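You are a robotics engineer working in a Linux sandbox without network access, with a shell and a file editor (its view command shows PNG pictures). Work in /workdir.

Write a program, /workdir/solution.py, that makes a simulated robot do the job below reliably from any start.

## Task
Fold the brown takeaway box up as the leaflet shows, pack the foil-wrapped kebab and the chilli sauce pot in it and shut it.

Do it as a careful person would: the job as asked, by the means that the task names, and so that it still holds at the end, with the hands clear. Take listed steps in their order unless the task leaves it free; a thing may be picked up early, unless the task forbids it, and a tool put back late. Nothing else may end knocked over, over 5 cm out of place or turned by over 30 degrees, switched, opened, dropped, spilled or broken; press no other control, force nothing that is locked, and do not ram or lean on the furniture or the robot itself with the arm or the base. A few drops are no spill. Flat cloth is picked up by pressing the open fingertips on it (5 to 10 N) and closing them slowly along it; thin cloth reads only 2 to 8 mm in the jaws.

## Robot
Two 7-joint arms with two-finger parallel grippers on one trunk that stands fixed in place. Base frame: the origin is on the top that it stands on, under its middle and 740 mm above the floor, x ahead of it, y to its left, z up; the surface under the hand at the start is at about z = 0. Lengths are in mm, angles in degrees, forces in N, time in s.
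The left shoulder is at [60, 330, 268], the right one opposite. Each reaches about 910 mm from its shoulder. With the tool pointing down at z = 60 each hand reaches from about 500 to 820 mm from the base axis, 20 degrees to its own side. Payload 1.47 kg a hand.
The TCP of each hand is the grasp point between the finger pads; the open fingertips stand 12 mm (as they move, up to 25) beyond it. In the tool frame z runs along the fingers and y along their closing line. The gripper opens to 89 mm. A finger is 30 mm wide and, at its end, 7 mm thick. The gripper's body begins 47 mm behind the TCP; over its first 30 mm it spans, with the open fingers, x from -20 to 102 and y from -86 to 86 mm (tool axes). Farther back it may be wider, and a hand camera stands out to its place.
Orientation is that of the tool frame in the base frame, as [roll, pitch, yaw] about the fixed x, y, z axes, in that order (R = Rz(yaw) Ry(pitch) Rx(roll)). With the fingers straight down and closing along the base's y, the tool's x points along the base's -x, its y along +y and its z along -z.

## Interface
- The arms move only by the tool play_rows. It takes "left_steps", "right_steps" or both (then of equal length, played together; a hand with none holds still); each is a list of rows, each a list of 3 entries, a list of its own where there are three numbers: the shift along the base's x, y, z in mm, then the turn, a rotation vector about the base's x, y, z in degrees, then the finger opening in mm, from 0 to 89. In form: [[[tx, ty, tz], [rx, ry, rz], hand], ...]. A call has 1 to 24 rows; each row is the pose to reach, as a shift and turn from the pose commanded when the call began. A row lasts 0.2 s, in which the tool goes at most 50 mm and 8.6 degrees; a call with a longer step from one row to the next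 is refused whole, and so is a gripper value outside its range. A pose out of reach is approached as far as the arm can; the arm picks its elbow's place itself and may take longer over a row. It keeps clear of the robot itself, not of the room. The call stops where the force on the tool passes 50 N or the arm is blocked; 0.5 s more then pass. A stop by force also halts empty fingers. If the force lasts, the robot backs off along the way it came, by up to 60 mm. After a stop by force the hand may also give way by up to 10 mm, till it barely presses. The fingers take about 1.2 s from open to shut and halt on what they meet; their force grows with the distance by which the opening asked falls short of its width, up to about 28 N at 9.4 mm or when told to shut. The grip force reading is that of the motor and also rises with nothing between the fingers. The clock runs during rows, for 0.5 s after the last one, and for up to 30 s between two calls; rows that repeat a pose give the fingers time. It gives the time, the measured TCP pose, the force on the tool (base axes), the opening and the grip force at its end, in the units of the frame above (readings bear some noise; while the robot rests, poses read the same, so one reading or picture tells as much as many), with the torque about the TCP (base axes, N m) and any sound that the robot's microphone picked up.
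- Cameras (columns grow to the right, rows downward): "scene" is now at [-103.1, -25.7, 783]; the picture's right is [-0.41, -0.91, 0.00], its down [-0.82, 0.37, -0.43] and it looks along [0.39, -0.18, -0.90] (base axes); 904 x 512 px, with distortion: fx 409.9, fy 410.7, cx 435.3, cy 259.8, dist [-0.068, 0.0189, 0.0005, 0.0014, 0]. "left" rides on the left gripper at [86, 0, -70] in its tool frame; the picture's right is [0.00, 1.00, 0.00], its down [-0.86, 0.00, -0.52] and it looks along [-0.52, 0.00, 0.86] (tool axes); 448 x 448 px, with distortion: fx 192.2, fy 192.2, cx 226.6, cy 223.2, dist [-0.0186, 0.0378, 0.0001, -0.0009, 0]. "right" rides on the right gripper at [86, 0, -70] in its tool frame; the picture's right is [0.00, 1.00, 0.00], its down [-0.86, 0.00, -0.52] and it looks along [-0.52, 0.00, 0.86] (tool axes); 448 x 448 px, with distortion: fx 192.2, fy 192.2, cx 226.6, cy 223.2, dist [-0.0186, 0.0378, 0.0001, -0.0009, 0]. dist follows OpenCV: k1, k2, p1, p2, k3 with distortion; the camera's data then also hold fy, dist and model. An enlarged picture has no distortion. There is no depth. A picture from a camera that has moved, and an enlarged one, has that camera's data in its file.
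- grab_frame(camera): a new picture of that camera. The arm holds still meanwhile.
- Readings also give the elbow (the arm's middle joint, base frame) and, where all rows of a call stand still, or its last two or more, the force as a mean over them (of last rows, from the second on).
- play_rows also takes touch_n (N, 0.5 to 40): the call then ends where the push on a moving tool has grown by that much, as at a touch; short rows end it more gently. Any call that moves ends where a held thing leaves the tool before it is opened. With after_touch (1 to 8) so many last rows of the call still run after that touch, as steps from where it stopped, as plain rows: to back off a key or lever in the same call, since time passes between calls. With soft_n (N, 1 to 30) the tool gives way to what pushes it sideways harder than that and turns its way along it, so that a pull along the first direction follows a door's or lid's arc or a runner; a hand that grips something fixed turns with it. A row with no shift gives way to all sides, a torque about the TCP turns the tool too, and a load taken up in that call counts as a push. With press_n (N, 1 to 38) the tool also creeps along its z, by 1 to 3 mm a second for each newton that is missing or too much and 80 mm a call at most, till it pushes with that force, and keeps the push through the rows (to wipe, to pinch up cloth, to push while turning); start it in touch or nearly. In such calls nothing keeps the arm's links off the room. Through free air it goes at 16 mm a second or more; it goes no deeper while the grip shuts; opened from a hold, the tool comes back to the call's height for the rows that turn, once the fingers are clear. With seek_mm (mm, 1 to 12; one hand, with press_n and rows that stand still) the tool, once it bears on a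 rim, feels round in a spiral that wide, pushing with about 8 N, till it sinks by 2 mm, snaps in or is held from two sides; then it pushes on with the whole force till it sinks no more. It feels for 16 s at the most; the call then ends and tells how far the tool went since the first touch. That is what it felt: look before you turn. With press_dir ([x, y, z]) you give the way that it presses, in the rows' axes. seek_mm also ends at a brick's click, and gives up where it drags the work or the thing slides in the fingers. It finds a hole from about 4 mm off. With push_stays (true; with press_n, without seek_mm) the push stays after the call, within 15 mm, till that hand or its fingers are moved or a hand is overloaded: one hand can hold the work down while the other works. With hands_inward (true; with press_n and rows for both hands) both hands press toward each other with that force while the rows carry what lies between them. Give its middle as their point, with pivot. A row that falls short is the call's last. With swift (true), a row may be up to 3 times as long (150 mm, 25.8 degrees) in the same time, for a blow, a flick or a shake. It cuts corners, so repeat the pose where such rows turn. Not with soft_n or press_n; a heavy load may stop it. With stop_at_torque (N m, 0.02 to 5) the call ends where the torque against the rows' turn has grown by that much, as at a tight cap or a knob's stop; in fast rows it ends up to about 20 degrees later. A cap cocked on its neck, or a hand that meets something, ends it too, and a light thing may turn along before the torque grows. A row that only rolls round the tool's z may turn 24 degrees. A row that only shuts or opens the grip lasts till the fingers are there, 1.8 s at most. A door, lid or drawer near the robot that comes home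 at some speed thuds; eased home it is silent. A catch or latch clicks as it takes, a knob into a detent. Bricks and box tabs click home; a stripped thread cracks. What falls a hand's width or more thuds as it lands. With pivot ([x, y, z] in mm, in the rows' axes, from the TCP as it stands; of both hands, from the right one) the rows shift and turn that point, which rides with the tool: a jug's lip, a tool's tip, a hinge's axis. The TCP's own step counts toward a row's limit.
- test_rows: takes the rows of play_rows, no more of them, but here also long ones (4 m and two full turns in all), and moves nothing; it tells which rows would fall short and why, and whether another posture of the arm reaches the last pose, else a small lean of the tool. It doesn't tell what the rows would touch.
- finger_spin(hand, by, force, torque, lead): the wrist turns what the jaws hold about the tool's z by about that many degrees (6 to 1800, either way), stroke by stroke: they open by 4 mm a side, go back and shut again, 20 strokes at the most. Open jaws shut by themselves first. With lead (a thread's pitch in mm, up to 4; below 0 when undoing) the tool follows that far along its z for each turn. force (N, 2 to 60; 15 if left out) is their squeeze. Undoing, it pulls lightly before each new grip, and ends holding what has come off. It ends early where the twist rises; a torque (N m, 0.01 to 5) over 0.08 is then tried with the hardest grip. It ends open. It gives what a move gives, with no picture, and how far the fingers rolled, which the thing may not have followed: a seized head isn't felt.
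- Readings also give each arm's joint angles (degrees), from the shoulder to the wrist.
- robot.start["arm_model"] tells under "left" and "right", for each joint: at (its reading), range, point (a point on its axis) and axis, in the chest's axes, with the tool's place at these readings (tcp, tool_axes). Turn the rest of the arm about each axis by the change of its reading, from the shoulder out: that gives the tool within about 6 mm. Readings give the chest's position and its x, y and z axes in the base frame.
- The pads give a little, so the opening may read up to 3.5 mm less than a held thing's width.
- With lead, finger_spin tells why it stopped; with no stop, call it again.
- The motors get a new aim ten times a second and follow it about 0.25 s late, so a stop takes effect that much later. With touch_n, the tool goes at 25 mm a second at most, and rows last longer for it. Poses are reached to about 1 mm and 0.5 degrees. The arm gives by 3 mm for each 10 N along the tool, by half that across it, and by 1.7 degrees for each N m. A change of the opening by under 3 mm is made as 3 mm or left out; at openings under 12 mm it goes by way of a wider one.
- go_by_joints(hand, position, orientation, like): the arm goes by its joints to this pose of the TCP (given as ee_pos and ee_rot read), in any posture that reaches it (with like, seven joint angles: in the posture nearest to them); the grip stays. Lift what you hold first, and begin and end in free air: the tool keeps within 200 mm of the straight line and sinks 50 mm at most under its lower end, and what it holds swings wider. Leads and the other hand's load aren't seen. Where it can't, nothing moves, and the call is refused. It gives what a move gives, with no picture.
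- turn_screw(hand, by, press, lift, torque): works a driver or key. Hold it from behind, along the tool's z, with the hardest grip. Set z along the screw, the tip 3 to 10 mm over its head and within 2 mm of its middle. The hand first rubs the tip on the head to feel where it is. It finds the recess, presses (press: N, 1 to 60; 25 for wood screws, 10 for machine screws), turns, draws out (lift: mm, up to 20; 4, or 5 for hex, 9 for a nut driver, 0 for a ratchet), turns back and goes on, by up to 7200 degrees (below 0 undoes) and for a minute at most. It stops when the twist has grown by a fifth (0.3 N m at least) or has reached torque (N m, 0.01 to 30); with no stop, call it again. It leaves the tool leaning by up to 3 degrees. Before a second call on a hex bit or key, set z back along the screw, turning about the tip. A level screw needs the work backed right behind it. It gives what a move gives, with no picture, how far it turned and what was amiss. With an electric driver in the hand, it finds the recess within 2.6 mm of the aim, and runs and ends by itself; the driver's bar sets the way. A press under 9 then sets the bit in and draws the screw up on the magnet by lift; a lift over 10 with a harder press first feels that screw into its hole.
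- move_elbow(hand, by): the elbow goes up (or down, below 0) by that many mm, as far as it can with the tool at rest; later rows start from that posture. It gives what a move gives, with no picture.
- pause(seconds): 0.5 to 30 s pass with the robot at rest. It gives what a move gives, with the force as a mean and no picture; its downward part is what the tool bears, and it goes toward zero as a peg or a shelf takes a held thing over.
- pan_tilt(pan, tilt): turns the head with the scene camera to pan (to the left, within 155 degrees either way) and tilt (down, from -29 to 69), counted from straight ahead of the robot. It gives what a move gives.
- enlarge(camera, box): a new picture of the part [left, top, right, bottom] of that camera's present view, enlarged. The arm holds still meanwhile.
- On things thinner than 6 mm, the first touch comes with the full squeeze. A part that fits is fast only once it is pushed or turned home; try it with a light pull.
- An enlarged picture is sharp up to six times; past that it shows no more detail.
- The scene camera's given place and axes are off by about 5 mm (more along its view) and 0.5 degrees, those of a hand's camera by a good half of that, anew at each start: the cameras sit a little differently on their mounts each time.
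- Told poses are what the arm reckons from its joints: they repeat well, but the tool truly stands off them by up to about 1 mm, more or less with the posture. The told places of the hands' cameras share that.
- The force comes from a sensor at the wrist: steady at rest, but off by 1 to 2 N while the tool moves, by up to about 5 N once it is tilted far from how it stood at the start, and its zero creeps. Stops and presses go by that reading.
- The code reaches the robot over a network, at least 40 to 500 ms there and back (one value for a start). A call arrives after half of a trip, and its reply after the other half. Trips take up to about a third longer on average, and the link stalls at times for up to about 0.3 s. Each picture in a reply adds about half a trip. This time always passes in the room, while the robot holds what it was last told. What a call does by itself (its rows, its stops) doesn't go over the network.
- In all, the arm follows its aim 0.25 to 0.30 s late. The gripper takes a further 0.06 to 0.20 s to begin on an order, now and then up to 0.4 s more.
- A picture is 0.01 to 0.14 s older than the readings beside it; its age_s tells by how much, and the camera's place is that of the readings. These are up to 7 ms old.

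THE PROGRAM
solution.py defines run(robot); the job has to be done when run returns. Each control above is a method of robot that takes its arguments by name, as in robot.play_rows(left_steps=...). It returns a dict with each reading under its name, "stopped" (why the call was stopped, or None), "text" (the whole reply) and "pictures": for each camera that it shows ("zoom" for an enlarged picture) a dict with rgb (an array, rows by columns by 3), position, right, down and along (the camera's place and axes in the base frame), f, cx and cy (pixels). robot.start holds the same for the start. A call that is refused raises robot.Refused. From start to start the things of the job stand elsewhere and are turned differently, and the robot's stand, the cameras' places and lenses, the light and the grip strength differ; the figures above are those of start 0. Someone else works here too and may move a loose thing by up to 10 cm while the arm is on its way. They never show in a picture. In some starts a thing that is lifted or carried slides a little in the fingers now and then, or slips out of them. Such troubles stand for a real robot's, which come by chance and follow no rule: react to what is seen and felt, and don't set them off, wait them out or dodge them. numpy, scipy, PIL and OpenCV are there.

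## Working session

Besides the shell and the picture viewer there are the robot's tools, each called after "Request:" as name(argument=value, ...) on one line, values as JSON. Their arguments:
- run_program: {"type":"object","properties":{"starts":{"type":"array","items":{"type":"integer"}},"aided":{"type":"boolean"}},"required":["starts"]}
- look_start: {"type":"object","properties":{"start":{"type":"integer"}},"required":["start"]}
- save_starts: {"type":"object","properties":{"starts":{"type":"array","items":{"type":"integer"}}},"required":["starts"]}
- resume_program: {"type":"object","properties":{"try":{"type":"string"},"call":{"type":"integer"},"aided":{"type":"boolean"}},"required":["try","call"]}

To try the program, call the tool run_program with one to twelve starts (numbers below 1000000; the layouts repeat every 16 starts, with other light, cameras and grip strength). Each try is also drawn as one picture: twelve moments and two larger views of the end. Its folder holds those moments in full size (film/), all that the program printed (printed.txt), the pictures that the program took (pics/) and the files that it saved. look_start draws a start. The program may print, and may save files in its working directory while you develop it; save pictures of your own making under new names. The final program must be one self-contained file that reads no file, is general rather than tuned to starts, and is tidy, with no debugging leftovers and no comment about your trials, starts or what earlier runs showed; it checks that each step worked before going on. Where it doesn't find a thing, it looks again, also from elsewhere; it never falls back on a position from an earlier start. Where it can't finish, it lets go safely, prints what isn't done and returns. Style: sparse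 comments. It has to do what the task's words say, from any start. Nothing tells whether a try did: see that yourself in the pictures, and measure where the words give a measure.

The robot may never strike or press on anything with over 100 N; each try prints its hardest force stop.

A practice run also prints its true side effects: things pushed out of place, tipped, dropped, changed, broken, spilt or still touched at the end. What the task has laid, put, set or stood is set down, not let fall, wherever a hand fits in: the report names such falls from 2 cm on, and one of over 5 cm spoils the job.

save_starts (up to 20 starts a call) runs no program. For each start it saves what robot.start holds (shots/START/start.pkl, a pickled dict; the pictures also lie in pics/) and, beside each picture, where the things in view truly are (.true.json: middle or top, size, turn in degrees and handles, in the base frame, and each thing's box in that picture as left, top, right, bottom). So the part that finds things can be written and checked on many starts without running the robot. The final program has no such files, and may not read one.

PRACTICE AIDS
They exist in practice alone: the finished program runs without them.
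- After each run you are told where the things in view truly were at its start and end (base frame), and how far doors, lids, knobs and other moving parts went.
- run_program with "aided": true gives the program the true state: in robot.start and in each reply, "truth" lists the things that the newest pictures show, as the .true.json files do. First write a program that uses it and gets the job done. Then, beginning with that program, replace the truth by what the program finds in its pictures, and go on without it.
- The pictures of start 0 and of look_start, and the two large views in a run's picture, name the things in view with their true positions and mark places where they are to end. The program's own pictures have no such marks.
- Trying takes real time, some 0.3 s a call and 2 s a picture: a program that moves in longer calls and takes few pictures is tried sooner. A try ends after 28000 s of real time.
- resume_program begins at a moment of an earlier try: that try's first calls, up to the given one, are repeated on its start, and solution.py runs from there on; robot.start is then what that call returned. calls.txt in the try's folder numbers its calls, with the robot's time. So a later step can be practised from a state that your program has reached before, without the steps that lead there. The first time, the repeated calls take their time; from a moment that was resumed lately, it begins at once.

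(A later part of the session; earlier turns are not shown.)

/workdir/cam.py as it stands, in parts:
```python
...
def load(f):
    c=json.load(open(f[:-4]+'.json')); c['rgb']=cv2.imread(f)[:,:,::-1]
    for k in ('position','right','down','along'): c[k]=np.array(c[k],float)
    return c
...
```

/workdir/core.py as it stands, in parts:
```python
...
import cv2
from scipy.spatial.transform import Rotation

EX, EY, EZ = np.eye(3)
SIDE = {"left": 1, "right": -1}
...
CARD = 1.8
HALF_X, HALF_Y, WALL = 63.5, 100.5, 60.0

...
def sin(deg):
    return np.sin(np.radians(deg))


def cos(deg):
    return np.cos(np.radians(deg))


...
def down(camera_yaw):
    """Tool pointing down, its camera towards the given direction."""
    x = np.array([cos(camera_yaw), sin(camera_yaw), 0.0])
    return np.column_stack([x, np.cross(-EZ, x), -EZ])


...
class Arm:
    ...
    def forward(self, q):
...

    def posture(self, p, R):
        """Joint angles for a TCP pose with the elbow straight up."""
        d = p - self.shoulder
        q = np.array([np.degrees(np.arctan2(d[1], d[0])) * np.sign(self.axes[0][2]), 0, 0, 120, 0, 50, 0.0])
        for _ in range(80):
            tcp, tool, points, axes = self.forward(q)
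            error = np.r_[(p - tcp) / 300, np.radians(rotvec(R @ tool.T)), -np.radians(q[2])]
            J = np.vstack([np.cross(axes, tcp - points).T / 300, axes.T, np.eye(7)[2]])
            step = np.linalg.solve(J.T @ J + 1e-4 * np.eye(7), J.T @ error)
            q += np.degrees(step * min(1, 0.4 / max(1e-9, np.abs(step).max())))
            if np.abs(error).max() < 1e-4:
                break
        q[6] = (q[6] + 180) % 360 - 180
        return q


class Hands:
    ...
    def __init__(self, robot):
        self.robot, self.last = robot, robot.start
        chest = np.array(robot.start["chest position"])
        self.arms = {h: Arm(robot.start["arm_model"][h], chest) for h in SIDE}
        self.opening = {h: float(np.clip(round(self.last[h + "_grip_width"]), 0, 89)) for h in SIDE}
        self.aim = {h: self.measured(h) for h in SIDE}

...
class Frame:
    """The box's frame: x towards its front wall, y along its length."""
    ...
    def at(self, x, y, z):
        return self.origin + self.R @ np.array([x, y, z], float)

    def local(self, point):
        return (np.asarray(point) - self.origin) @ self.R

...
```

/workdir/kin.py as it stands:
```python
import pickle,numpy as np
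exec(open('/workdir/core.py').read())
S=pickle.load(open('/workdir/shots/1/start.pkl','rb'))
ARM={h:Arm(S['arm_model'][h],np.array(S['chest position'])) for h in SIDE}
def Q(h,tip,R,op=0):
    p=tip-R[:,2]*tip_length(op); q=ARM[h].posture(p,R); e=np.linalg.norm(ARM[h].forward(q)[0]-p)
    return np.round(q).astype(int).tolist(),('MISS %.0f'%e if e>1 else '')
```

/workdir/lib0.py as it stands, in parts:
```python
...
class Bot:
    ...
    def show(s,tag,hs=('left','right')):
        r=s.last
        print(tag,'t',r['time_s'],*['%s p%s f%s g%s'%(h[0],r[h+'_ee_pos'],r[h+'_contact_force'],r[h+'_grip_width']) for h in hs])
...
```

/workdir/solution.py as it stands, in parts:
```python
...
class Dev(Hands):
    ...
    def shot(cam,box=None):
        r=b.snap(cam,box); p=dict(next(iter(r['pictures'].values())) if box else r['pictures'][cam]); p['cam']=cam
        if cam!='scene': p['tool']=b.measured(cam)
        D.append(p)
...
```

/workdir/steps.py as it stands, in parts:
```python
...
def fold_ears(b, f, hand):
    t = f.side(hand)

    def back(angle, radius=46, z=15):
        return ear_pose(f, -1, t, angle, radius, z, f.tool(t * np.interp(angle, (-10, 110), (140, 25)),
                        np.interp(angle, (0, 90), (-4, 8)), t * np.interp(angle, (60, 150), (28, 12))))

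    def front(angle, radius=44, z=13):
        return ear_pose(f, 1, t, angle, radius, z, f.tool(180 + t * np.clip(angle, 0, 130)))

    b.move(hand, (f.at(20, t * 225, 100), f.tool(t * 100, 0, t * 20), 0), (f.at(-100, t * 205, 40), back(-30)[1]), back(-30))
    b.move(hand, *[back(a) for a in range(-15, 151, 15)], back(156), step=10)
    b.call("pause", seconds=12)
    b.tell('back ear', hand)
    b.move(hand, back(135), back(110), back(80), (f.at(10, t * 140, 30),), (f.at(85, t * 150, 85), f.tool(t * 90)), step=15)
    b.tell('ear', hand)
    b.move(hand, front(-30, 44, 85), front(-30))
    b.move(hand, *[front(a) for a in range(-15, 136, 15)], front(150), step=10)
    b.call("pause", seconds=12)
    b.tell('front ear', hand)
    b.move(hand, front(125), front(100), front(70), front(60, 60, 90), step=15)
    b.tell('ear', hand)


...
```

View /workdir/tmp/cd.png

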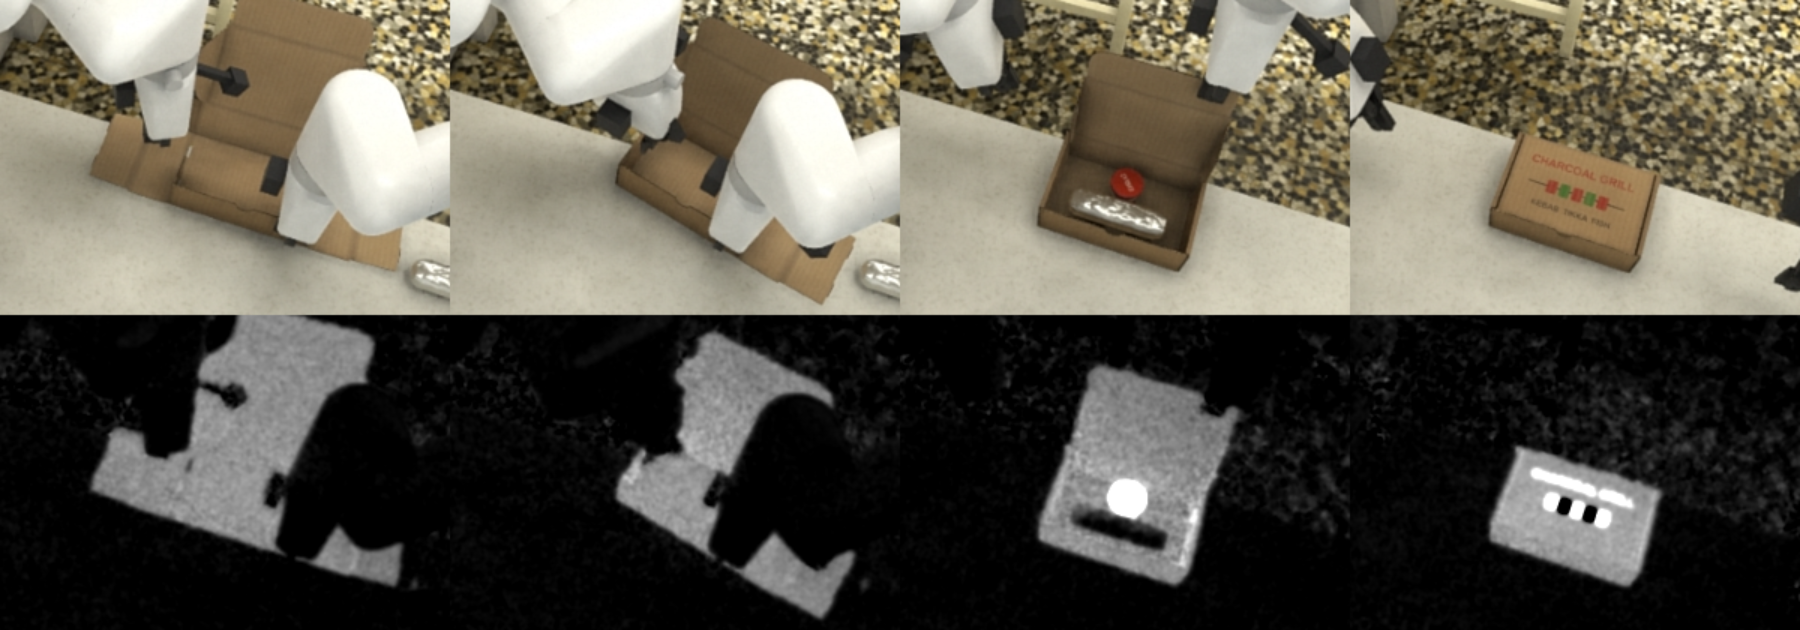

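```bash
cd /workdir && cat > vision.py <<'EOF'


EAR = [(3, 0), (57, 0), (57, 35), (43, 58.5), (7, 58.5), (3, 55)]
WING = [(2, 0), (6, 12), (16, 26), (31, 39), (50, 48), (75, 54), (100, 54), (119, 0)]
TUCK_FLAP = [(0, -89), (40, -89), (50, -84), (55, -72), (55, 72), (50, 84), (40, 89), (0, 89)]
INNER_WALL = [(0, -61), (58.5, -58), (58.5, 58), (0, 61)]


def panels(folds):
    """The corners of each panel in the box's frame, given the angles of its creases."""
    def across(side, angle):
        return np.array([side * cos(angle), 0, sin(angle)])

    def along(t, angle):
        return np.array([0, t * cos(angle), sin(angle)])

    def sheet(origin, u, v, outline):
        return origin + np.array(outline, float) @ np.array([u, v])

    def strip(length, half):
        return [(0, -half), (length, -half), (length, half), (0, half)]

    def flap(origin, side, angle, t, fold, outline):
        return sheet(origin, across(side, angle), t * EY * cos(fold) + across(side, angle + 90) * sin(fold), outline)

    front, back = folds.get("front", 0), folds.get("back", 0)
    lid = back + folds.get("lid", 0)
    front_foot, back_foot = np.array([HALF_X, 0, 1]), np.array([-HALF_X, 0, 1])
    hinge = back_foot + WALL * across(-1, back)
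    parts = {"base": sheet(back_foot, EX, EY, strip(2 * HALF_X, HALF_Y)),
             "front": sheet(front_foot, across(1, front), EY, strip(WALL - 0.5, 98.5)),
             "back": sheet(back_foot, across(-1, back), EY, strip(WALL, 98.5)),
             "lid": sheet(hinge, across(-1, lid), EY, strip(LID, 93)),
             "tuck": sheet(hinge + LID * across(-1, lid), across(-1, lid + folds.get("tuck", 0)), EY, TUCK_FLAP)}
    for t in (-1, 1):
        parts["front ear", t] = flap(front_foot + t * 98.5 * EY, 1, front, t, folds.get(("ears", t), 0), EAR)
        parts["back ear", t] = flap(back_foot + t * 98.5 * EY, -1, back, t, folds.get(("ears", t), 0), EAR)
        parts["wing", t] = flap(hinge + t * 93 * EY, -1, lid, t, folds.get(("wing", t), 0), WING)
        side, foot = folds.get(("side", t), 0), np.array([0, t * HALF_Y, 1])
        parts["side", t] = sheet(foot, along(t, side), EX, strip(WALL + 0.5, 64))
        top = foot + (WALL + 0.5) * along(t, side)
        parts["top", t] = sheet(top, along(t, 2 * side), EX, strip(4.5, 61))
        parts["inner", t] = sheet(top + 4.5 * along(t, 2 * side), along(t, 3 * side), EX, INNER_WALL)
    return parts


def settled(folds):
    """The panels whose places the folds tell exactly: those that lie flat or are locked."""
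    names = ["base"] + [(name, t) for name in ("side", "top", "inner") for t in (-1, 1)]
    if not folds.get("back"):
        names += ["back", "lid", "tuck"] + [(name, t) for name in ("back ear", "wing") for t in (-1, 1)]
    if not folds.get("front"):
        names += ["front", ("front ear", -1), ("front ear", 1)]
    elif folds.get(("side", -1)) or folds.get(("side", 1)):
        names += ["front", "back"]
    return names


def sample(image, uv):
    uv = np.asarray(uv, np.float32)
    rows = uv.reshape(-1, uv.shape[-2], 2) if uv.ndim > 2 else uv[None]
    values = cv2.remap(image, rows[..., 0], rows[..., 1], cv2.INTER_LINEAR, borderValue=0)
    return values.reshape(uv.shape[:-1] + image.shape[2:])


def blur(image, sigma):
    return cv2.GaussianBlur(image, (0, 0), sigma)


def disc(radius):
    return cv2.getStructuringElement(cv2.MORPH_ELLIPSE, (2 * int(radius) + 1,) * 2)


def grid(x0, x1, y0, y1, step, z=0.0):
    x, y = np.meshgrid(np.arange(x0, x1, step), np.arange(y0, y1, step), indexing="ij")
    return np.dstack([x, y, np.full(x.shape, z)]).astype(float)


class View:
    """A picture, white-balanced on the table, and the camera that took it."""

    def __init__(self, camera, shot, mount, white=None):
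        self.camera, self.shot, self.mount = camera, shot, mount
        rgb = shot["rgb"].astype(np.float32) + 1
        if white is None:
            seen = sample(blur(rgb, 1), self.project(grid(120, 320, -430, 430, 8))).reshape(-1, 3)
            seen = seen[(seen[:, 1] > 40) & (np.abs(seen[:, 0] - seen[:, 2]) < 0.28 * seen[:, 1])]
            white = np.median(seen[seen[:, 1] >= np.percentile(seen[:, 1], 40)], axis=0)
        self.white, self.rgb = white, rgb / white
        self.tint = self.rgb @ np.float32([1, -1.3, 0.3])
        self.card = np.clip(blur(self.tint, 1.2) / blur(self.rgb[..., 1], 1.2) / 0.105, 0, 1.3)

    def place(self, mount=None):
        mount = self.mount if mount is None else mount
        axes = np.array([self.shot["right"], self.shot["down"], self.shot["along"]], float)
        return self.shot["position"] + mount[:3] @ axes, Rotation.from_rotvec(np.radians(mount[3:])).as_matrix().T @ axes

    def project(self, points, mount=None):
        position, axes = self.place(mount)
        x, y, z = np.moveaxis((np.asarray(points, float) - position) @ axes.T, -1, 0)
        x, y = np.clip(x / np.maximum(z, 1), -3, 3), np.clip(y / np.maximum(z, 1), -3, 3)
        k1, k2, p1, p2, k3 = self.shot.get("dist") or np.zeros(5)
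        r2 = x * x + y * y
        scale = 1 + r2 * (k1 + r2 * (k2 + r2 * k3))
        x, y = x * scale + 2 * p1 * x * y + p2 * (r2 + 2 * x * x), y * scale + p1 * (r2 + 2 * y * y) + 2 * p2 * x * y
        return np.stack([self.shot["cx"] + self.shot["f"] * x, self.shot["cy"] + self.shot.get("fy", self.shot["f"]) * y], -1)

    def pixels_per_mm(self, point):
        position, axes = self.place()
        return self.shot["f"] / ((point - position) @ axes[2])

    def silhouette(self, f, polygons):
        mask = np.zeros(self.card.shape, np.uint8)
        for corners in polygons:
            cv2.fillPoly(mask, [np.round(self.project(f.world(corners)) * 16).astype(np.int32)], 1, shift=4)
        return mask

    def outline(self, f, folds):
        """Points of the settled panels on the box's silhouette, and the outward normals there in the picture."""
        parts, sure, points, tangents = panels(folds), settled(folds), [], []
        for name in sure:
            for a, b in zip(parts[name], np.roll(parts[name], -1, 0)):
                length = np.linalg.norm(b - a)
                steps = np.arange(4, length - 3, 4)
                points += [a + (b - a) * s / length for s in steps]
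                tangents += [(b - a) / length] * len(steps)
        points = np.array(points)
        uv, scale = self.project(f.world(points)), self.pixels_per_mm(f.origin)
        normals = (self.project(f.world(points + tangents)) - uv) @ [[0, 1], [-1, 0]]
        normals /= np.linalg.norm(normals, axis=1, keepdims=True)
        loose = self.silhouette(f, [corners for name, corners in parts.items() if name not in sure])
        mask = self.silhouette(f, parts.values()) | cv2.dilate(loose, disc(4 * scale))
        covered = [sum(sample(mask, uv + way * d * normals) for d in (2, 3 + 2 * scale, 3 + 5 * scale)) for way in (1, -1)]
        normals[covered[0] > covered[1]] *= -1
        keep = (np.minimum(*covered) == 0) & (np.maximum(*covered) == 3)
        return points[keep], normals[keep]

    def edges(self, f, folds, reach):
        """Where the card's edge is seen, within so many mm of the outline."""
        points, normals = self.outline(f, folds)
        uv = self.project(f.world(points))
        span = int(reach * self.pixels_per_mm(f.origin)) + 5
        offsets = np.arange(-span, span + 1)
        lines = uv[:, None] + offsets[:, None] * normals[:, None]
        card = sample(self.card, lines)
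        drop = np.minimum(card[:, :-8], card[:, 2:-6]).clip(0, 1) - np.maximum(card[:, 8:], card[:, 6:-2])
        best = np.argmax(drop - 0.1 * np.abs(offsets[4:-4]) / span, axis=1)
        lines = uv[:, None] + (offsets[4 + best, None] + np.arange(-5, 6))[..., None] * normals[:, None]
        beside = normals[:, None] @ [[0, 1], [-1, 0]]
        tint = np.mean([sample(self.tint, lines + k * beside) for k in range(-2, 3)], axis=0)
        inside, outside = tint[:, :3].mean(1, keepdims=True), tint[:, -3:].mean(1, keepdims=True)
        shift = ((tint[:, 2:-2] - outside) / np.maximum(inside - outside, 1e-3)).sum(1) - 3.5
        found = lines[:, 5] + shift[:, None] * normals
        keep = (drop.max(1) > 0.4) & (np.abs(shift) < 3) & (found > 6).all(1) & (found < np.array(self.card.shape[::-1]) - 7).all(1)
        return points[keep], normals[keep], found[keep]


def search(view, folds, guess, headings):
    """The rough pose at which the box's outline best parts card from the rest."""
    step, half = 4, 340
    seen = sample((view.card > 0.6).astype(np.float32), view.project(grid(-300, 800, -800, 800, step)))
    best, pose = -np.inf, guess
    for heading in headings:
        f = Frame(*guess.origin[:2], heading)
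        points, normals = view.outline(f, folds)
        uv, template = view.project(f.world(points)), np.zeros((2 * half // step + 1,) * 2, np.float32)
        for depth in (-10, -5, 5, 10):
            spots = view.ground(uv + depth * view.pixels_per_mm(f.origin) * normals) - f.origin
            cells = np.clip(np.round((spots[:, :2] + half) / step).astype(int), 0, len(template) - 1)
            np.add.at(template, tuple(cells.T), -np.sign(depth))
        score = cv2.matchTemplate(seen, blur(template, 0.7), cv2.TM_CCORR)
        i, j = np.unravel_index(np.argmax(score), score.shape)
        if score[i, j] > best:
            best, pose = score[i, j], Frame(i * step - 300 + half, j * step - 800 + half, heading)
    return pose


def fit(views, f, folds, calibrate=False):
    """The box's pose from its edges in these views, and how many edge points agree with it.
    To calibrate is to correct the mounts of their cameras as well."""
    cameras = {view.camera: view.mount for view in views} if calibrate else {}
    spread = np.r_[[0.7] * len(views), np.ravel([[5, 5, 7, 0.5, 0.5, 0.5] if c == "scene" else [3, 3, 4, 0.3, 0.3, 0.3] for c in cameras])]
    x = np.r_[f.origin[:2], f.heading, np.zeros(len(views)), np.ravel(list(cameras.values()))]

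    def mounts(x):
        return dict(zip(cameras, x[3 + len(views):].reshape(-1, 6)))

    def misfit(x):
        return np.concatenate([((view.project(Frame(*x[:3]).world(points), mounts(x).get(view.camera)) - found) * normals).sum(1) + swell
                               for view, (points, normals, found), swell in zip(views, edges, x[3:])])

    for reach, slack in ((16, 4), (8, 1.5), (4, 1), (3, 1)):
        edges = [view.edges(Frame(*x[:3]), folds, reach) for view in views]
        if sum(len(points) for points, *_ in edges) < 15:
            return f, 0
        start = x[:3].copy()

        def cost(x):
            miss = misfit(x) / slack
            return np.r_[np.sign(miss) * np.sqrt(np.log1p(miss ** 2)), (x[:3] - start) / 30, x[3:] / spread]

        x = least_squares(cost, x, method="lm").x
        for camera, mount in mounts(x).items():
            cameras[camera][:] = mount
    return Frame(*x[:3]), int((np.abs(misfit(x)) < 1.5).sum())
EOF
python3 - <<'EOF'
s=open('/workdir/vision.py').read()
s=s.replace('''    def pixels_per_mm(self, point):''','''    def ground(self, uv, z=0.0):
        """The points at height z that these pixels show."""
        shot, (position, axes) = self.shot, self.place()
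        K = np.array([[shot["f"], 0, shot["cx"]], [0, shot.get("fy", shot["f"]), shot["cy"]], [0, 0, 1]])
        xy = cv2.undistortPoints(np.reshape(uv, (-1, 1, 2)).astype(float), K, np.array(shot.get("dist") or np.zeros(5)))
        rays = xy[:, 0] @ axes[:2] + axes[2]
        return position + rays * (z - position[2]) / rays[:, 2:]

    def pixels_per_mm(self, point):''')
open('/workdir/vision.py','w').write(s)
s=open('/workdir/core.py').read()
s=s.replace("from scipy.spatial.transform import Rotation","from scipy.optimize import least_squares\nfrom scipy.spatial.transform import Rotation")
s=s.replace("HALF_X, HALF_Y, WALL = 63.5, 100.5, 60.0","HALF_X, HALF_Y, WALL, LID = 63.5, 100.5, 60.0, 123.5")
s=s.replace('''    def local(self, point):''','''    def world(self, points):
        return self.origin + np.asarray(points) @ self.R.T

    def local(self, point):''')
open('/workdir/core.py','w').write(s)
EOF
cat > /tmp/e.py <<'EOF'
import pickle,time
exec(open('/workdir/core.py').read()); exec(open('/workdir/vision.py').read())
ALL={}
for s in range(12):
    d=pickle.load(open(f'/workdir/runs/043_start{s}/survey.pkl','rb')); t0=time.time()
    M={c:np.zeros(6) for c in ('scene','left','right')}
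    V=[View(p['cam'],p,M[p['cam']]) for p in d['D']]
    f=search(V[0],{},Frame(220,0,0),range(-180,180,4)); t1=time.time()
    f0,n0=fit([V[0]],f,{})
    g,n=fit([V[i] for i in (1,2,3,4,5)],f0,{},True)
    e=lambda f:np.round(np.r_[f.origin[:2],f.heading]-d['box'],1)
    print(s,e(f),e(f0),n0,e(g),n,'t%.1f %.1f'%(t1-t0,time.time()-t1),[np.round(m,1).tolist() for m in M.values()][0],[np.round(np.log(V[a].white/V[b].white),2).tolist() for a,b in ((1,4),)])
    ALL[s]=(M,g)
    # residual by model point
    pts,nr,fo=V[3].edges(g,{},4); G=g.local(V[3].ground(fo,1)); ALL[s]+=(pts,G)
pickle.dump({s:(v[0],(*v[1].origin[:2],v[1].heading),v[2],v[3]) for s,v in ALL.items()},open('/workdir/tmp/cal.pkl','wb'))
EOF
python3 /tmp/e.py
```

```text
Traceback (most recent call last):
  File "/tmp/e.py", line 7, in <module>
    V=[View(p['cam'],p,M[p['cam']]) for p in d['D']]
       ~~~~^^^^^^^^^^^^^^^^^^^^^^^^
  File "<string>", line 86, in __init__
  File "<string>", line 102, in project
ValueError: The truth value of an array with more than one element is ambiguous. Use a.any() or a.all()
```

```bash
cd /workdir && sed -i 's/self.shot.get("dist") or np.zeros(5)/self.shot.get("dist", np.zeros(5))/; s/np.array(shot.get("dist") or np.zeros(5))/np.array(shot.get("dist", np.zeros(5)), float)/' vision.py && python3 /tmp/e.py
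```

```text
0 [ 2.1 -3.7 -1.6] [ 1.3 -1.7 -0.5] 306 [ 0.6 -0.7  0. ] 1244 t0.9 0.4 [-0.3, 0.8, 2.7, -0.1, -0.1, -0.5] [[-0.17000000178813934, -0.17000000178813934, -0.17000000178813934]]
1 [ -2.6 -12.3  -1.4] [-3.5 -9.1 -0.4] 283 [ 1.1 -2.  -0.1] 1203 t0.8 0.5 [3.6, -2.6, -2.5, 0.2, -0.7, 0.0] [[0.029999999329447746, 0.029999999329447746, 0.029999999329447746]]
2 [ 1.8 -5.   0.3] [ 0.8 -5.2  0.4] 277 [ 0.1 -0.8  0. ] 1176 t0.9 0.5 [-1.0, 1.1, 3.6, -0.0, -0.2, 0.4] [[-0.029999999329447746, -0.029999999329447746, -0.029999999329447746]]
3 [-7.  -4.  -1.3] [-6.5 -3.4  0.3] 265 [ 0.5  0.3 -0.1] 1169 t0.9 0.5 [-4.6, -0.8, 6.4, 0.3, 0.0, 0.4] [[-0.029999999329447746, -0.029999999329447746, -0.029999999329447746]]
4 [3.4 6.4 0.9] [3.6 2.5 0. ] 282 [ 0.2  1.6 -0.1] 1210 t0.8 0.4 [-0.1, 1.6, -1.2, -0.1, 0.0, 0.1] [[0.03999999910593033, 0.029999999329447746, 0.029999999329447746]]
5 [-8.  -7.1  1.1] [-6.4 -9.4 -0.3] 285 [-0.3 -0.1  0.1] 1288 t0.8 0.5 [-0.6, -5.6, -8.0, 0.2, -0.5, -0.2] [[0.07000000029802322, 0.05999999865889549, 0.05999999865889549]]
6 [10.2  7.   0.8] [9.1 5.7 0.1] 274 [-0.1  0.8 -0.1] 1259 t0.9 0.5 [1.3, 3.4, 1.4, -0.4, 0.1, 0.1] [[0.05999999865889549, 0.05999999865889549, 0.05999999865889549]]
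7 [10.4  5.  -0.9] [ 8.3  4.8 -0.1] 273 [ 1.   0.5 -0.1] 1167 t0.9 0.5 [-2.7, -0.2, 2.8, -0.4, 0.3, -0.2] [[0.09000000357627869, 0.09000000357627869, 0.09000000357627869]]
8 [ 3.  -7.8  0.1] [ 1.4 -9.4  0.4] 296 [0.6 0.3 0.3] 1199 t0.9 0.5 [-4.7, -4.7, 10.0, -0.4, -0.3, 0.1] [[-0.15000000596046448, -0.15000000596046448, -0.15000000596046448]]
9 [14.7  1.8  0.4] [14.6  1.4  0.3] 309 [ 0.1 -0.1  0.1] 1312 t0.8 0.5 [0.3, 3.0, 7.0, -0.7, 0.2, 0.3] [[-0.03999999910593033, -0.03999999910593033, -0.05000000074505806]]
10 [ 7.1  6.1 -0.8] [6.9 6.2 0.3] 283 [ 0.3  0.6 -0.3] 1142 t0.9 0.5 [-0.6, 4.5, -2.5, -0.2, 0.4, 0.5] [[0.05000000074505806, 0.05000000074505806, 0.05999999865889549]]
11 [-4.  -4.1  0.5] [-2.4 -5.3 -0.1] 307 [0.5 1.3 0. ] 1285 t0.9 0.5 [-2.9, -5.5, 10.1, -0.2, -0.3, -0.1] [[-0.009999999776482582, -0.019999999552965164, -0.029999999329447746]]
```

```bash
cd /workdir; cat > /tmp/f.py <<'EOF'
import pickle,time
exec(open('/workdir/core.py').read()); exec(open('/workdir/vision.py').read())
C=pickle.load(open('/workdir/tmp/cal.pkl','rb'))
R={}
for s,(M,g,pts,G) in C.items():
    for p,q in zip(pts,G): R.setdefault((round(p[0]),round(abs(p[1]))),[]).append(((q-p)[0],(q-p)[1]*np.sign(p[1])))
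o=[(k,np.median(v,0).round(1).tolist()) for k,v in sorted(R.items()) if len(v)>5]
print(len(o),[x for x in o if np.hypot(*x[1])>1.1]); print([x for x in o[::9]])
rows=[]
for s in (0,8,11):
    d=pickle.load(open(f'/workdir/runs/043_start{s}/survey.pkl','rb')); M=C[s][0]
    V=[View(p['cam'],p,M[p['cam']]) for p in d['D']]
    G=grid(-20,420,-700,700,2.5,20)[::-1,::-1]
    ims=[np.clip(sample(v.rgb,v.project(G))*190,0,255).astype(np.uint8) for v in V]
    rows+=[np.hstack([ims[0],ims[1],ims[2]]),np.hstack([ims[3],ims[4],ims[5]])]
cv2.imwrite('/workdir/tmp/top.png',np.vstack(rows)[:,:,::-1])
EOF
python3 /tmp/f.py
```

```text
191 [((-299, 79), [1.3, -0.6]), ((-299, 80), [1.3, -0.7]), ((-294, 85), [0.9, -2.0]), ((-293, 86), [0.6, -2.1]), ((-291, 87), [0.6, -1.5]), ((-290, 88), [0.5, -1.5]), ((-283, 89), [-0.0, -1.2]), ((-218, 147), [-0.2, -2.6]), ((-214, 147), [-0.2, -2.7]), ((-210, 147), [-0.2, -2.7]), ((-206, 147), [-0.2, -2.7]), ((-202, 147), [-0.1, -2.8]), ((-193, 146), [-0.5, -1.7]), ((-177, 142), [0.3, 1.3]), ((-118, 137), [1.2, -0.7]), ((-116, 140), [1.1, -0.6]), ((-114, 144), [1.2, -0.6]), ((-112, 147), [1.0, -0.5]), ((64, 157), [-1.7, -0.2]), ((112, 147), [-1.0, -0.5]), ((114, 144), [-1.1, -0.6]), ((116, 140), [-1.3, -0.6]), ((118, 137), [-1.4, -0.6]), ((123, 2), [-9.3, -0.0]), ((123, 6), [-7.5, 0.4]), ((123, 10), [-4.3, -0.0])]
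[((-302, 0), [-0.0, 0.0]), ((-302, 36), [-0.1, 0.0]), ((-300, 76), [0.8, -0.4]), ((-279, 89), [-0.0, -0.4]), ((-243, 93), [0.0, 0.5]), ((-230, 128), [-0.0, 0.0]), ((-202, 147), [-0.1, -2.8]), ((-158, 134), [-0.4, -0.8]), ((-120, 110), [-0.2, -0.0]), ((-110, 151), [0.7, -0.4]), ((-74, 157), [0.0, 0.2]), ((-59, 201), [0.3, -0.0]), ((-38, 224), [0.0, 0.7]), ((-2, 224), [-0.0, -0.5]), ((34, 224), [0.1, 0.9]), ((59, 200), [-0.2, -0.0]), ((61, 172), [-0.1, -0.0]), ((102, 157), [-0.0, 0.1]), ((120, 110), [0.1, 0.0]), ((123, 18), [-0.1, 0.0]), ((123, 54), [0.2, 0.0]), ((123, 90), [-0.2, -0.0])]
```

View /workdir/tmp/top.png

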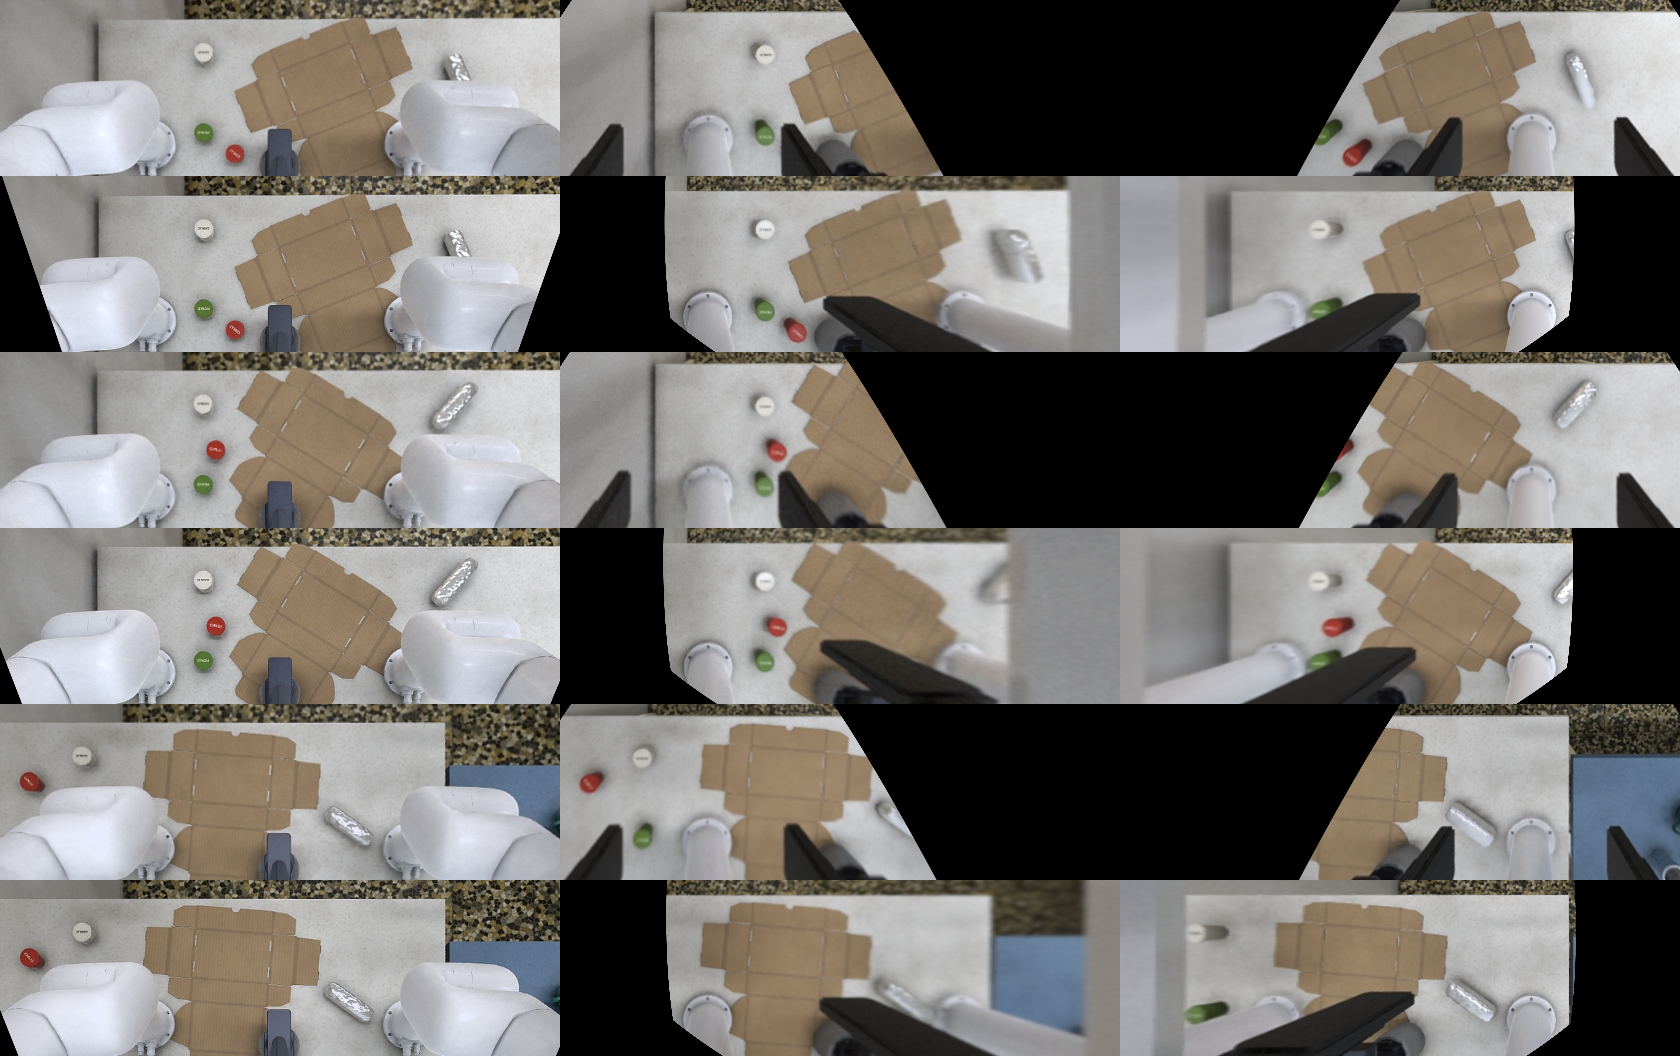

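```bash
cd /workdir && python3 - <<'EOF'
s=open('vision.py').read()
s=s.replace("EAR = [(3, 0), (57, 0), (57, 35), (43, 58.5), (7, 58.5), (3, 55)]","EAR = [(3, 0), (57, 0), (57, 33), (42.5, 58.5), (7, 58.5), (3, 55)]")
s=s.replace("(50, 48), (75, 54), (100, 54), (119, 0)]","(52, 50), (75, 51.5), (101, 51.5), (119, 0)]")
s=s.replace("[(0, -89), (40, -89), (50, -84), (55, -72), (55, 72), (50, 84), (40, 89), (0, 89)]","[(0, -89), (38, -88), (50, -81), (55, -70), (55, 70), (50, 81), (38, 88), (0, 89)]")
s=s.replace('''    def __init__(self, camera, shot, mount, white=None):
        self.camera, self.shot, self.mount = camera, shot, mount
''','''    def __init__(self, camera, shot, mount, links, white=None):
        self.camera, self.shot, self.mount, self.links = camera, shot, mount, links
''')
s=s.replace('''    def silhouette(self, f, polygons):''','''    def shows(self, points):
        """Which points are in the picture, not seen too flatly and not behind the robot."""
        position, uv = self.place()[0], self.project(points)
        clear = (blur(self.rgb[..., 1], 1.5) > 0.27).astype(np.uint8)
        if self.camera != "scene":
            clear[self.project(position + self.place()[1].T @ [0, 0.7, 1])[1].astype(int).clip(0):] = 0
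        rays = points - position
        seen = (sample(cv2.erode(clear, disc(4), borderValue=0), uv) > 0) & (np.hypot(rays[..., 0], rays[..., 1]) < -1.5 * rays[..., 2])
        rays /= np.linalg.norm(rays, axis=-1, keepdims=True)
        for centre, radius in self.links:
            to = centre - position
            if np.linalg.norm(to) > 150:
                seen &= rays @ to < np.sqrt(to @ to - radius ** 2)
        return seen

    def silhouette(self, f, polygons):''')
s+='''

class Plan:
    """The table as one view shows it, seen from above at a given height."""
    STEP = 2.5

    def __init__(self, view, z, edge):
        self.view, self.points = view, grid(-70, edge - 4, -760, 760, self.STEP, z)
        uv = view.project(self.points)
        rgb, card = sample(view.rgb, uv) + 0.02, sample(view.card, uv)
        self.seen = view.shows(self.points)
        self.colour = blur(np.log(rgb), 0.7)
        red, green, blue = np.moveaxis(self.colour, -1, 0)
        self.red = self.seen & (red - green > 0.55) & (green - blue < 0.3)
        self.card = self.seen & (cv2.morphologyEx(((card > 0.6) & (red - green < 0.4)).astype(np.uint8), cv2.MORPH_OPEN, disc(2)) > 0)
        self.pale = self.seen & (np.abs(red - green) < 0.09) & (np.abs(green - blue) < 0.13) & (green > -0.75)
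        self.slope = np.hypot(*np.gradient(green))


def table_edge(view):
    points = grid(220, 620, -400, 400, 2)
    uv = view.project(points)
    rgb = sample(view.rgb, uv)
    solid = (sample(view.card, uv) > 0.6) | ((rgb.min(-1) > 0.6) & (np.ptp(rgb, axis=-1) < 0.1))
    share = blur(solid.astype(np.float32), 1).mean(1)
    drop = share[:-6] - share[6:]
    return points[np.argmax(drop) + 3, 0, 0] if drop.max() > 0.3 else None


def capsule(yaw, length, radius, half=42):
    i, j = np.mgrid[-half:half + 1, -half:half + 1] * Plan.STEP
    u, v = i * cos(yaw) + j * sin(yaw), j * cos(yaw) - i * sin(yaw)
    return np.clip(0.5 + (radius - np.hypot(np.maximum(np.abs(u) - length / 2, 0), v)) / Plan.STEP, 0, 1).astype(np.float32)


def mean_over(image, shape):
    return cv2.filter2D(image.astype(np.float32), -1, shape / shape.sum(), borderType=cv2.BORDER_CONSTANT)


def find_kebab(view, edge):
    """The best match for a long, glittering thing with bare table or card round it: (score, middle, direction)."""
    plan = Plan(view, 15, edge)
    off_card = cv2.dilate(plan.card.astype(np.uint8), disc(2)) == 0
    glitter = np.clip(plan.slope / 0.035 - 0.3, 0, 1) * plan.pale * off_card
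    clutter = np.maximum(glitter, plan.seen & ~plan.pale & off_card)

    def match(yaw):
        inner, outer = capsule(yaw, 102, 22), capsule(yaw, 102, 44) - capsule(yaw, 102, 31)
        score = mean_over(glitter, inner) - mean_over(clutter, outer)
        cell = np.unravel_index(np.argmax(score), score.shape)
        return score[cell], plan.points[cell], yaw

    yaw = max(map(match, range(0, 180, 10)), key=lambda found: found[0])[2]
    return max(map(match, range(yaw - 8, yaw + 9, 2)), key=lambda found: found[0])


def find_pots(view, edge):
    """Round lids that stand out from what is round them: (middle, whether red)."""
    plan, pots = Plan(view, POT_HEIGHT, edge), []
    cells = np.stack(np.indices(plan.seen.shape)[::-1], -1)
    ways = np.array([(cos(a), sin(a)) for a in range(0, 360, 15)]) / Plan.STEP
    steps = [np.linalg.norm(sample(plan.colour, cells + 19.5 * way) - sample(plan.colour, cells + 27.5 * way), axis=-1) for way in ways]
    score = np.sort(steps, axis=0)[2:12].mean(0)
    score *= mean_over(plan.seen & ~plan.card, capsule(0, 0, 22, 12)) > 0.93
    score *= mean_over(plan.slope, capsule(0, 0, 20, 12) - capsule(0, 0, 17, 12)) < 0.3 * score
    while score.max() > 0.09:
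        cell = np.unravel_index(np.argmax(score), score.shape)
        near = np.linalg.norm(plan.points - plan.points[cell], axis=-1)
        pots.append((plan.points[cell], plan.red[near < 20].mean() > 0.5, score[cell]))
        score[near < 44] = 0
    return pots
'''
open('vision.py','w').write(s)
s=open('core.py').read()
s=s.replace("63.5, 100.5, 60.0, 123.5","63.5, 100.5, 60.0, 123.5\nPOT_RADIUS, POT_HEIGHT = 23.5, 28.0")
open('core.py','w').write(s)
EOF
python3 - <<'EOF'
exec(open('/workdir/kin.py').read())
A=ARM['left']; p,R,P,ax=A.forward(np.array([0,-40,0,139,0,81,0.])); print(p.round(),P.round(),ax.round(2))
EOF
```

```text
[338. 330. 303.] [[  60.  330.  268.]
 [  60.  330.  268.]
 [-128.  330.  493.]
 [ -88.  330.  526.]
 [ 262.  330.  549.]
 [ 262.  330.  549.]
 [ 338.  330.  452.]] [[ 0.    0.   -1.  ]
 [ 0.    1.    0.  ]
 [ 0.64 -0.   -0.77]
 [ 0.    1.    0.  ]
 [-0.99  0.    0.16]
 [ 0.    1.    0.  ]
 [-0.   -0.    1.  ]]
```

```bash
cd /workdir && python3 - <<'EOF'
s=open('core.py').read()
s=s.replace('''    def posture(self, p, R):''','''    def links(self, q):
        """Balls (middle, radius) that fill the arm."""
        tcp, tool, points, _ = self.forward(np.array(q, float))
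        chain = [self.shoulder * [1, 1, 0], *points[[1, 2, 3, 5, 6]], tcp - 70 * tool[:, 2]]
        return [(self.shoulder, 88)] + [(a + (b - a) * k, 70) for a, b in zip(chain, chain[1:])
                                        for k in np.linspace(0, 1, 2 + int(np.linalg.norm(b - a) // 45))]

    def posture(self, p, R):''')
open('core.py','w').write(s)
EOF
cat > /tmp/g.py <<'EOF'
import pickle,time
exec(open('/workdir/kin.py').read()); exec(open('/workdir/vision.py').read())
C=pickle.load(open('/workdir/tmp/cal.pkl','rb'))
def links(k):
    return sum((ARM[h].links(ARM[h].posture(np.array([340,SIDE[h]*340,302.]) if k<4 else np.array([310,SIDE[h]*250,282.]),down(0 if k<4 else SIDE[h]*90))) for h in SIDE),[])
for s in range(12):
    d=pickle.load(open(f'/workdir/runs/043_start{s}/survey.pkl','rb')); M=C[s][0]; t0=time.time()
    V=[View(p['cam'],p,M[p['cam']],links(k)) for k,p in enumerate(d['D'])]
    e=table_edge(V[0]); k=d['truth']['foil-wrapped kebab']; K=[]; P=[]
    for v in V:
        sc,p,y=find_kebab(v,e); dd=p[:2]-k['centre'][:2]
        K.append('%.2f'%sc+('(%d,%d,%d)'%(*dd,(y-k['yaw']+90)%180-90) if np.hypot(*dd)<50 else ''))
        q=''
        for p,red,sc in find_pots(v,e):
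            T={'G':(285,190 if s in(0,8,9) else 490),'P':(85,190 if s in(0,8,9) else 490),'C':d['truth']['chilli sauce pot']['centre'][:2]}
            n=min(T,key=lambda n:np.hypot(*(p[:2]-T[n]))); dd=np.hypot(*(p[:2]-T[n]))
            q+=('%s%s%d/%d '%(n,'r'*int(red),dd,sc*100) if dd<20 else '?%s(%d,%d)/%d '%('r'*int(red),*p[:2],sc*100))
        P.append(q)
    print(s,e,' '.join(K),'t%.1f'%(time.time()-t0)); print('    ','|'.join(P))
EOF
python3 /tmp/g.py
```

```text
0 384.0 0.39 0.42 0.58(16,28,-16) 0.36 0.38 0.51(21,43,-22) t2.8
     Cr2/96 P2/83 ?(352,-240)/42 G3/38 ?(-52,-15)/17 ?(205,-300)/12 |P0/62 G0/24 ?(110,47)/24 |?(270,-730)/21 ?(107,-2)/15 |P2/84 ?(352,-240)/47 G3/40 ?(-52,-15)/17 ?(205,-300)/13 |P0/65 G0/33 ?(-42,55)/10 |?(-32,-125)/11 ?(-30,-70)/10 
1 384.0 0.54(-20,5,-8) 0.39 0.45(22,-10,-12) 0.59(-7,0,0) 0.43 0.54(-5,-17,12) t2.7
     G7/32 ?(-52,-12)/15 ?(2,-5)/13 ?(-52,235)/11 |P9/66 G7/43 |?(142,-740)/27 ?(272,-155)/11 |G7/34 ?(2,-5)/15 ?(-52,-10)/14 |?(267,-112)/15 |?(267,-155)/12 
2 384.0 0.56(-7,1,-1) 0.32 0.52(15,-23,15) 0.59(-5,-1,-1) 0.70(12,44,1) 0.59(10,-18,11) t2.7
     ?(-52,-12)/19 |P3/76 G3/34 ?(357,12)/15 ?(-37,170)/11 |?(130,-730)/28 ?(42,-652)/17 |?(-52,-12)/18 ?(-47,-447)/11 |?(-45,162)/17 |?(240,-190)/21 
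3 384.0 0.56(-6,8,-1) 0.54(-9,36,23) 0.62(13,-21,9) 0.59(-4,1,-1) 0.43(-1,46,13) 0.57(3,-19,3) t2.8
     G5/18 ?(-47,-445)/17 ?(-52,-7)/14 |P5/56 G3/37 |?(130,-735)/34 ?(277,-125)/25 ?(40,-652)/17 ?(205,-110)/12 |?(187,-95)/24 ?(-47,-445)/17 ?(-52,-7)/16 ?(0,5)/13 |?(-47,52)/20 ?(277,-65)/18 ?(200,-60)/16 ?(135,397)/12 |?(200,-110)/11 ?(-52,-47)/9 
4 386.0 0.55(-10,4,-1) 0.43 0.59(20,-8,1) 0.57(-7,4,1) 0.35(15,31,87) 0.50(17,-23,-19) t2.7
     ?(182,-197)/22 ?(-52,-10)/15 |P2/70 G0/37 ?(222,-77)/33 ?(105,65)/11 |?(135,-727)/31 ?(105,12)/9 |?(-52,-10)/16 ?(2,-2)/11 |?(100,65)/23 ?(215,-70)/17 |?(202,-225)/16 ?(-52,-47)/9 
5 384.0 0.56(-19,5,-9) 0.34 0.48(13,-17,-5) 0.60(-6,5,-3) 0.60(3,35,1) 0.50(-4,-20,7) t2.8
     ?(-45,55)/27 G3/21 ?(-52,-10)/11 ?(340,275)/9 |Cr3/81 P3/58 G2/37 |?(132,-735)/32 |?(-42,-445)/29 ?(-45,55)/29 G3/18 ?(2,2)/15 ?(340,275)/9 |?(322,-80)/21 ?(297,-37)/17 ?(335,-122)/15 ?(-52,45)/12 ?(350,292)/9 |?(337,-195)/23 ?(297,-90)/13 ?(142,-65)/10 Traceback (most recent call last):
  File "/tmp/g.py", line 15, in <module>
    T={'G':(285,190 if s in(0,8,9) else 490),'P':(85,190 if s in(0,8,9) else 490),'C':d['truth']['chilli sauce pot']['centre'][:2]}
                                                                                      ~~~~~~~~~~^^^^^^^^^^^^^^^^^^^^
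KeyError: 'chilli sauce pot'
```

```bash
cd /workdir && sed -i 's/clear = (blur(self.rgb\[..., 1\], 1.5) > 0.27)/clear = (blur(self.rgb.max(-1), 1.5) > 0.27)/' vision.py && cat > /tmp/h.py <<'EOF'
import pickle,time
exec(open('/workdir/kin.py').read()); exec(open('/workdir/vision.py').read())
C=pickle.load(open('/workdir/tmp/cal.pkl','rb'))
def links(k):
    return sum((ARM[h].links(ARM[h].posture(np.array([340,SIDE[h]*340,302.]) if k<4 else np.array([310,SIDE[h]*250,282.]),down(0 if k<4 else SIDE[h]*90))) for h in SIDE),[])
cols=[]
for s,k in ((0,2),(1,0),(1,2),(2,2),(3,3),(4,5),(11,2),(9,2)):
    d=pickle.load(open(f'/workdir/runs/043_start{s}/survey.pkl','rb')); M=C[s][0]; p=d['D'][k]
    v=View(p['cam'],p,M[p['cam']],links(k)); pl=Plan(v,15,384); c=d['truth']['foil-wrapped kebab']['centre']
    i,j=int((c[0]+70)/2.5),int((c[1]+760)/2.5); sl=np.s_[max(0,i-45):max(0,i-45)+90,j-45:j+45]
    pad=lambda a:np.pad(a[sl],((0,90-a[sl].shape[0]),(0,0),(0,0)))
    g3=lambda a:np.dstack([a]*3)
    rgb=np.exp(pl.colour)*190; rgb[i,j]=(255,0,0)
    cols.append(np.vstack([pad(rgb),pad(g3(pl.slope/.07*255)),pad(np.dstack([pl.seen,pl.pale,pl.card])*200.),pad(g3(128+(pl.colour[...,2]-pl.colour[...,0])*1500))]))
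cv2.imwrite('/workdir/tmp/k.png',cv2.resize(np.hstack(cols).clip(0,255).astype(np.uint8)[:,:,::-1],None,fx=2.4,fy=2.4))
EOF
python3 /tmp/h.py
```

```text
(no output)
```

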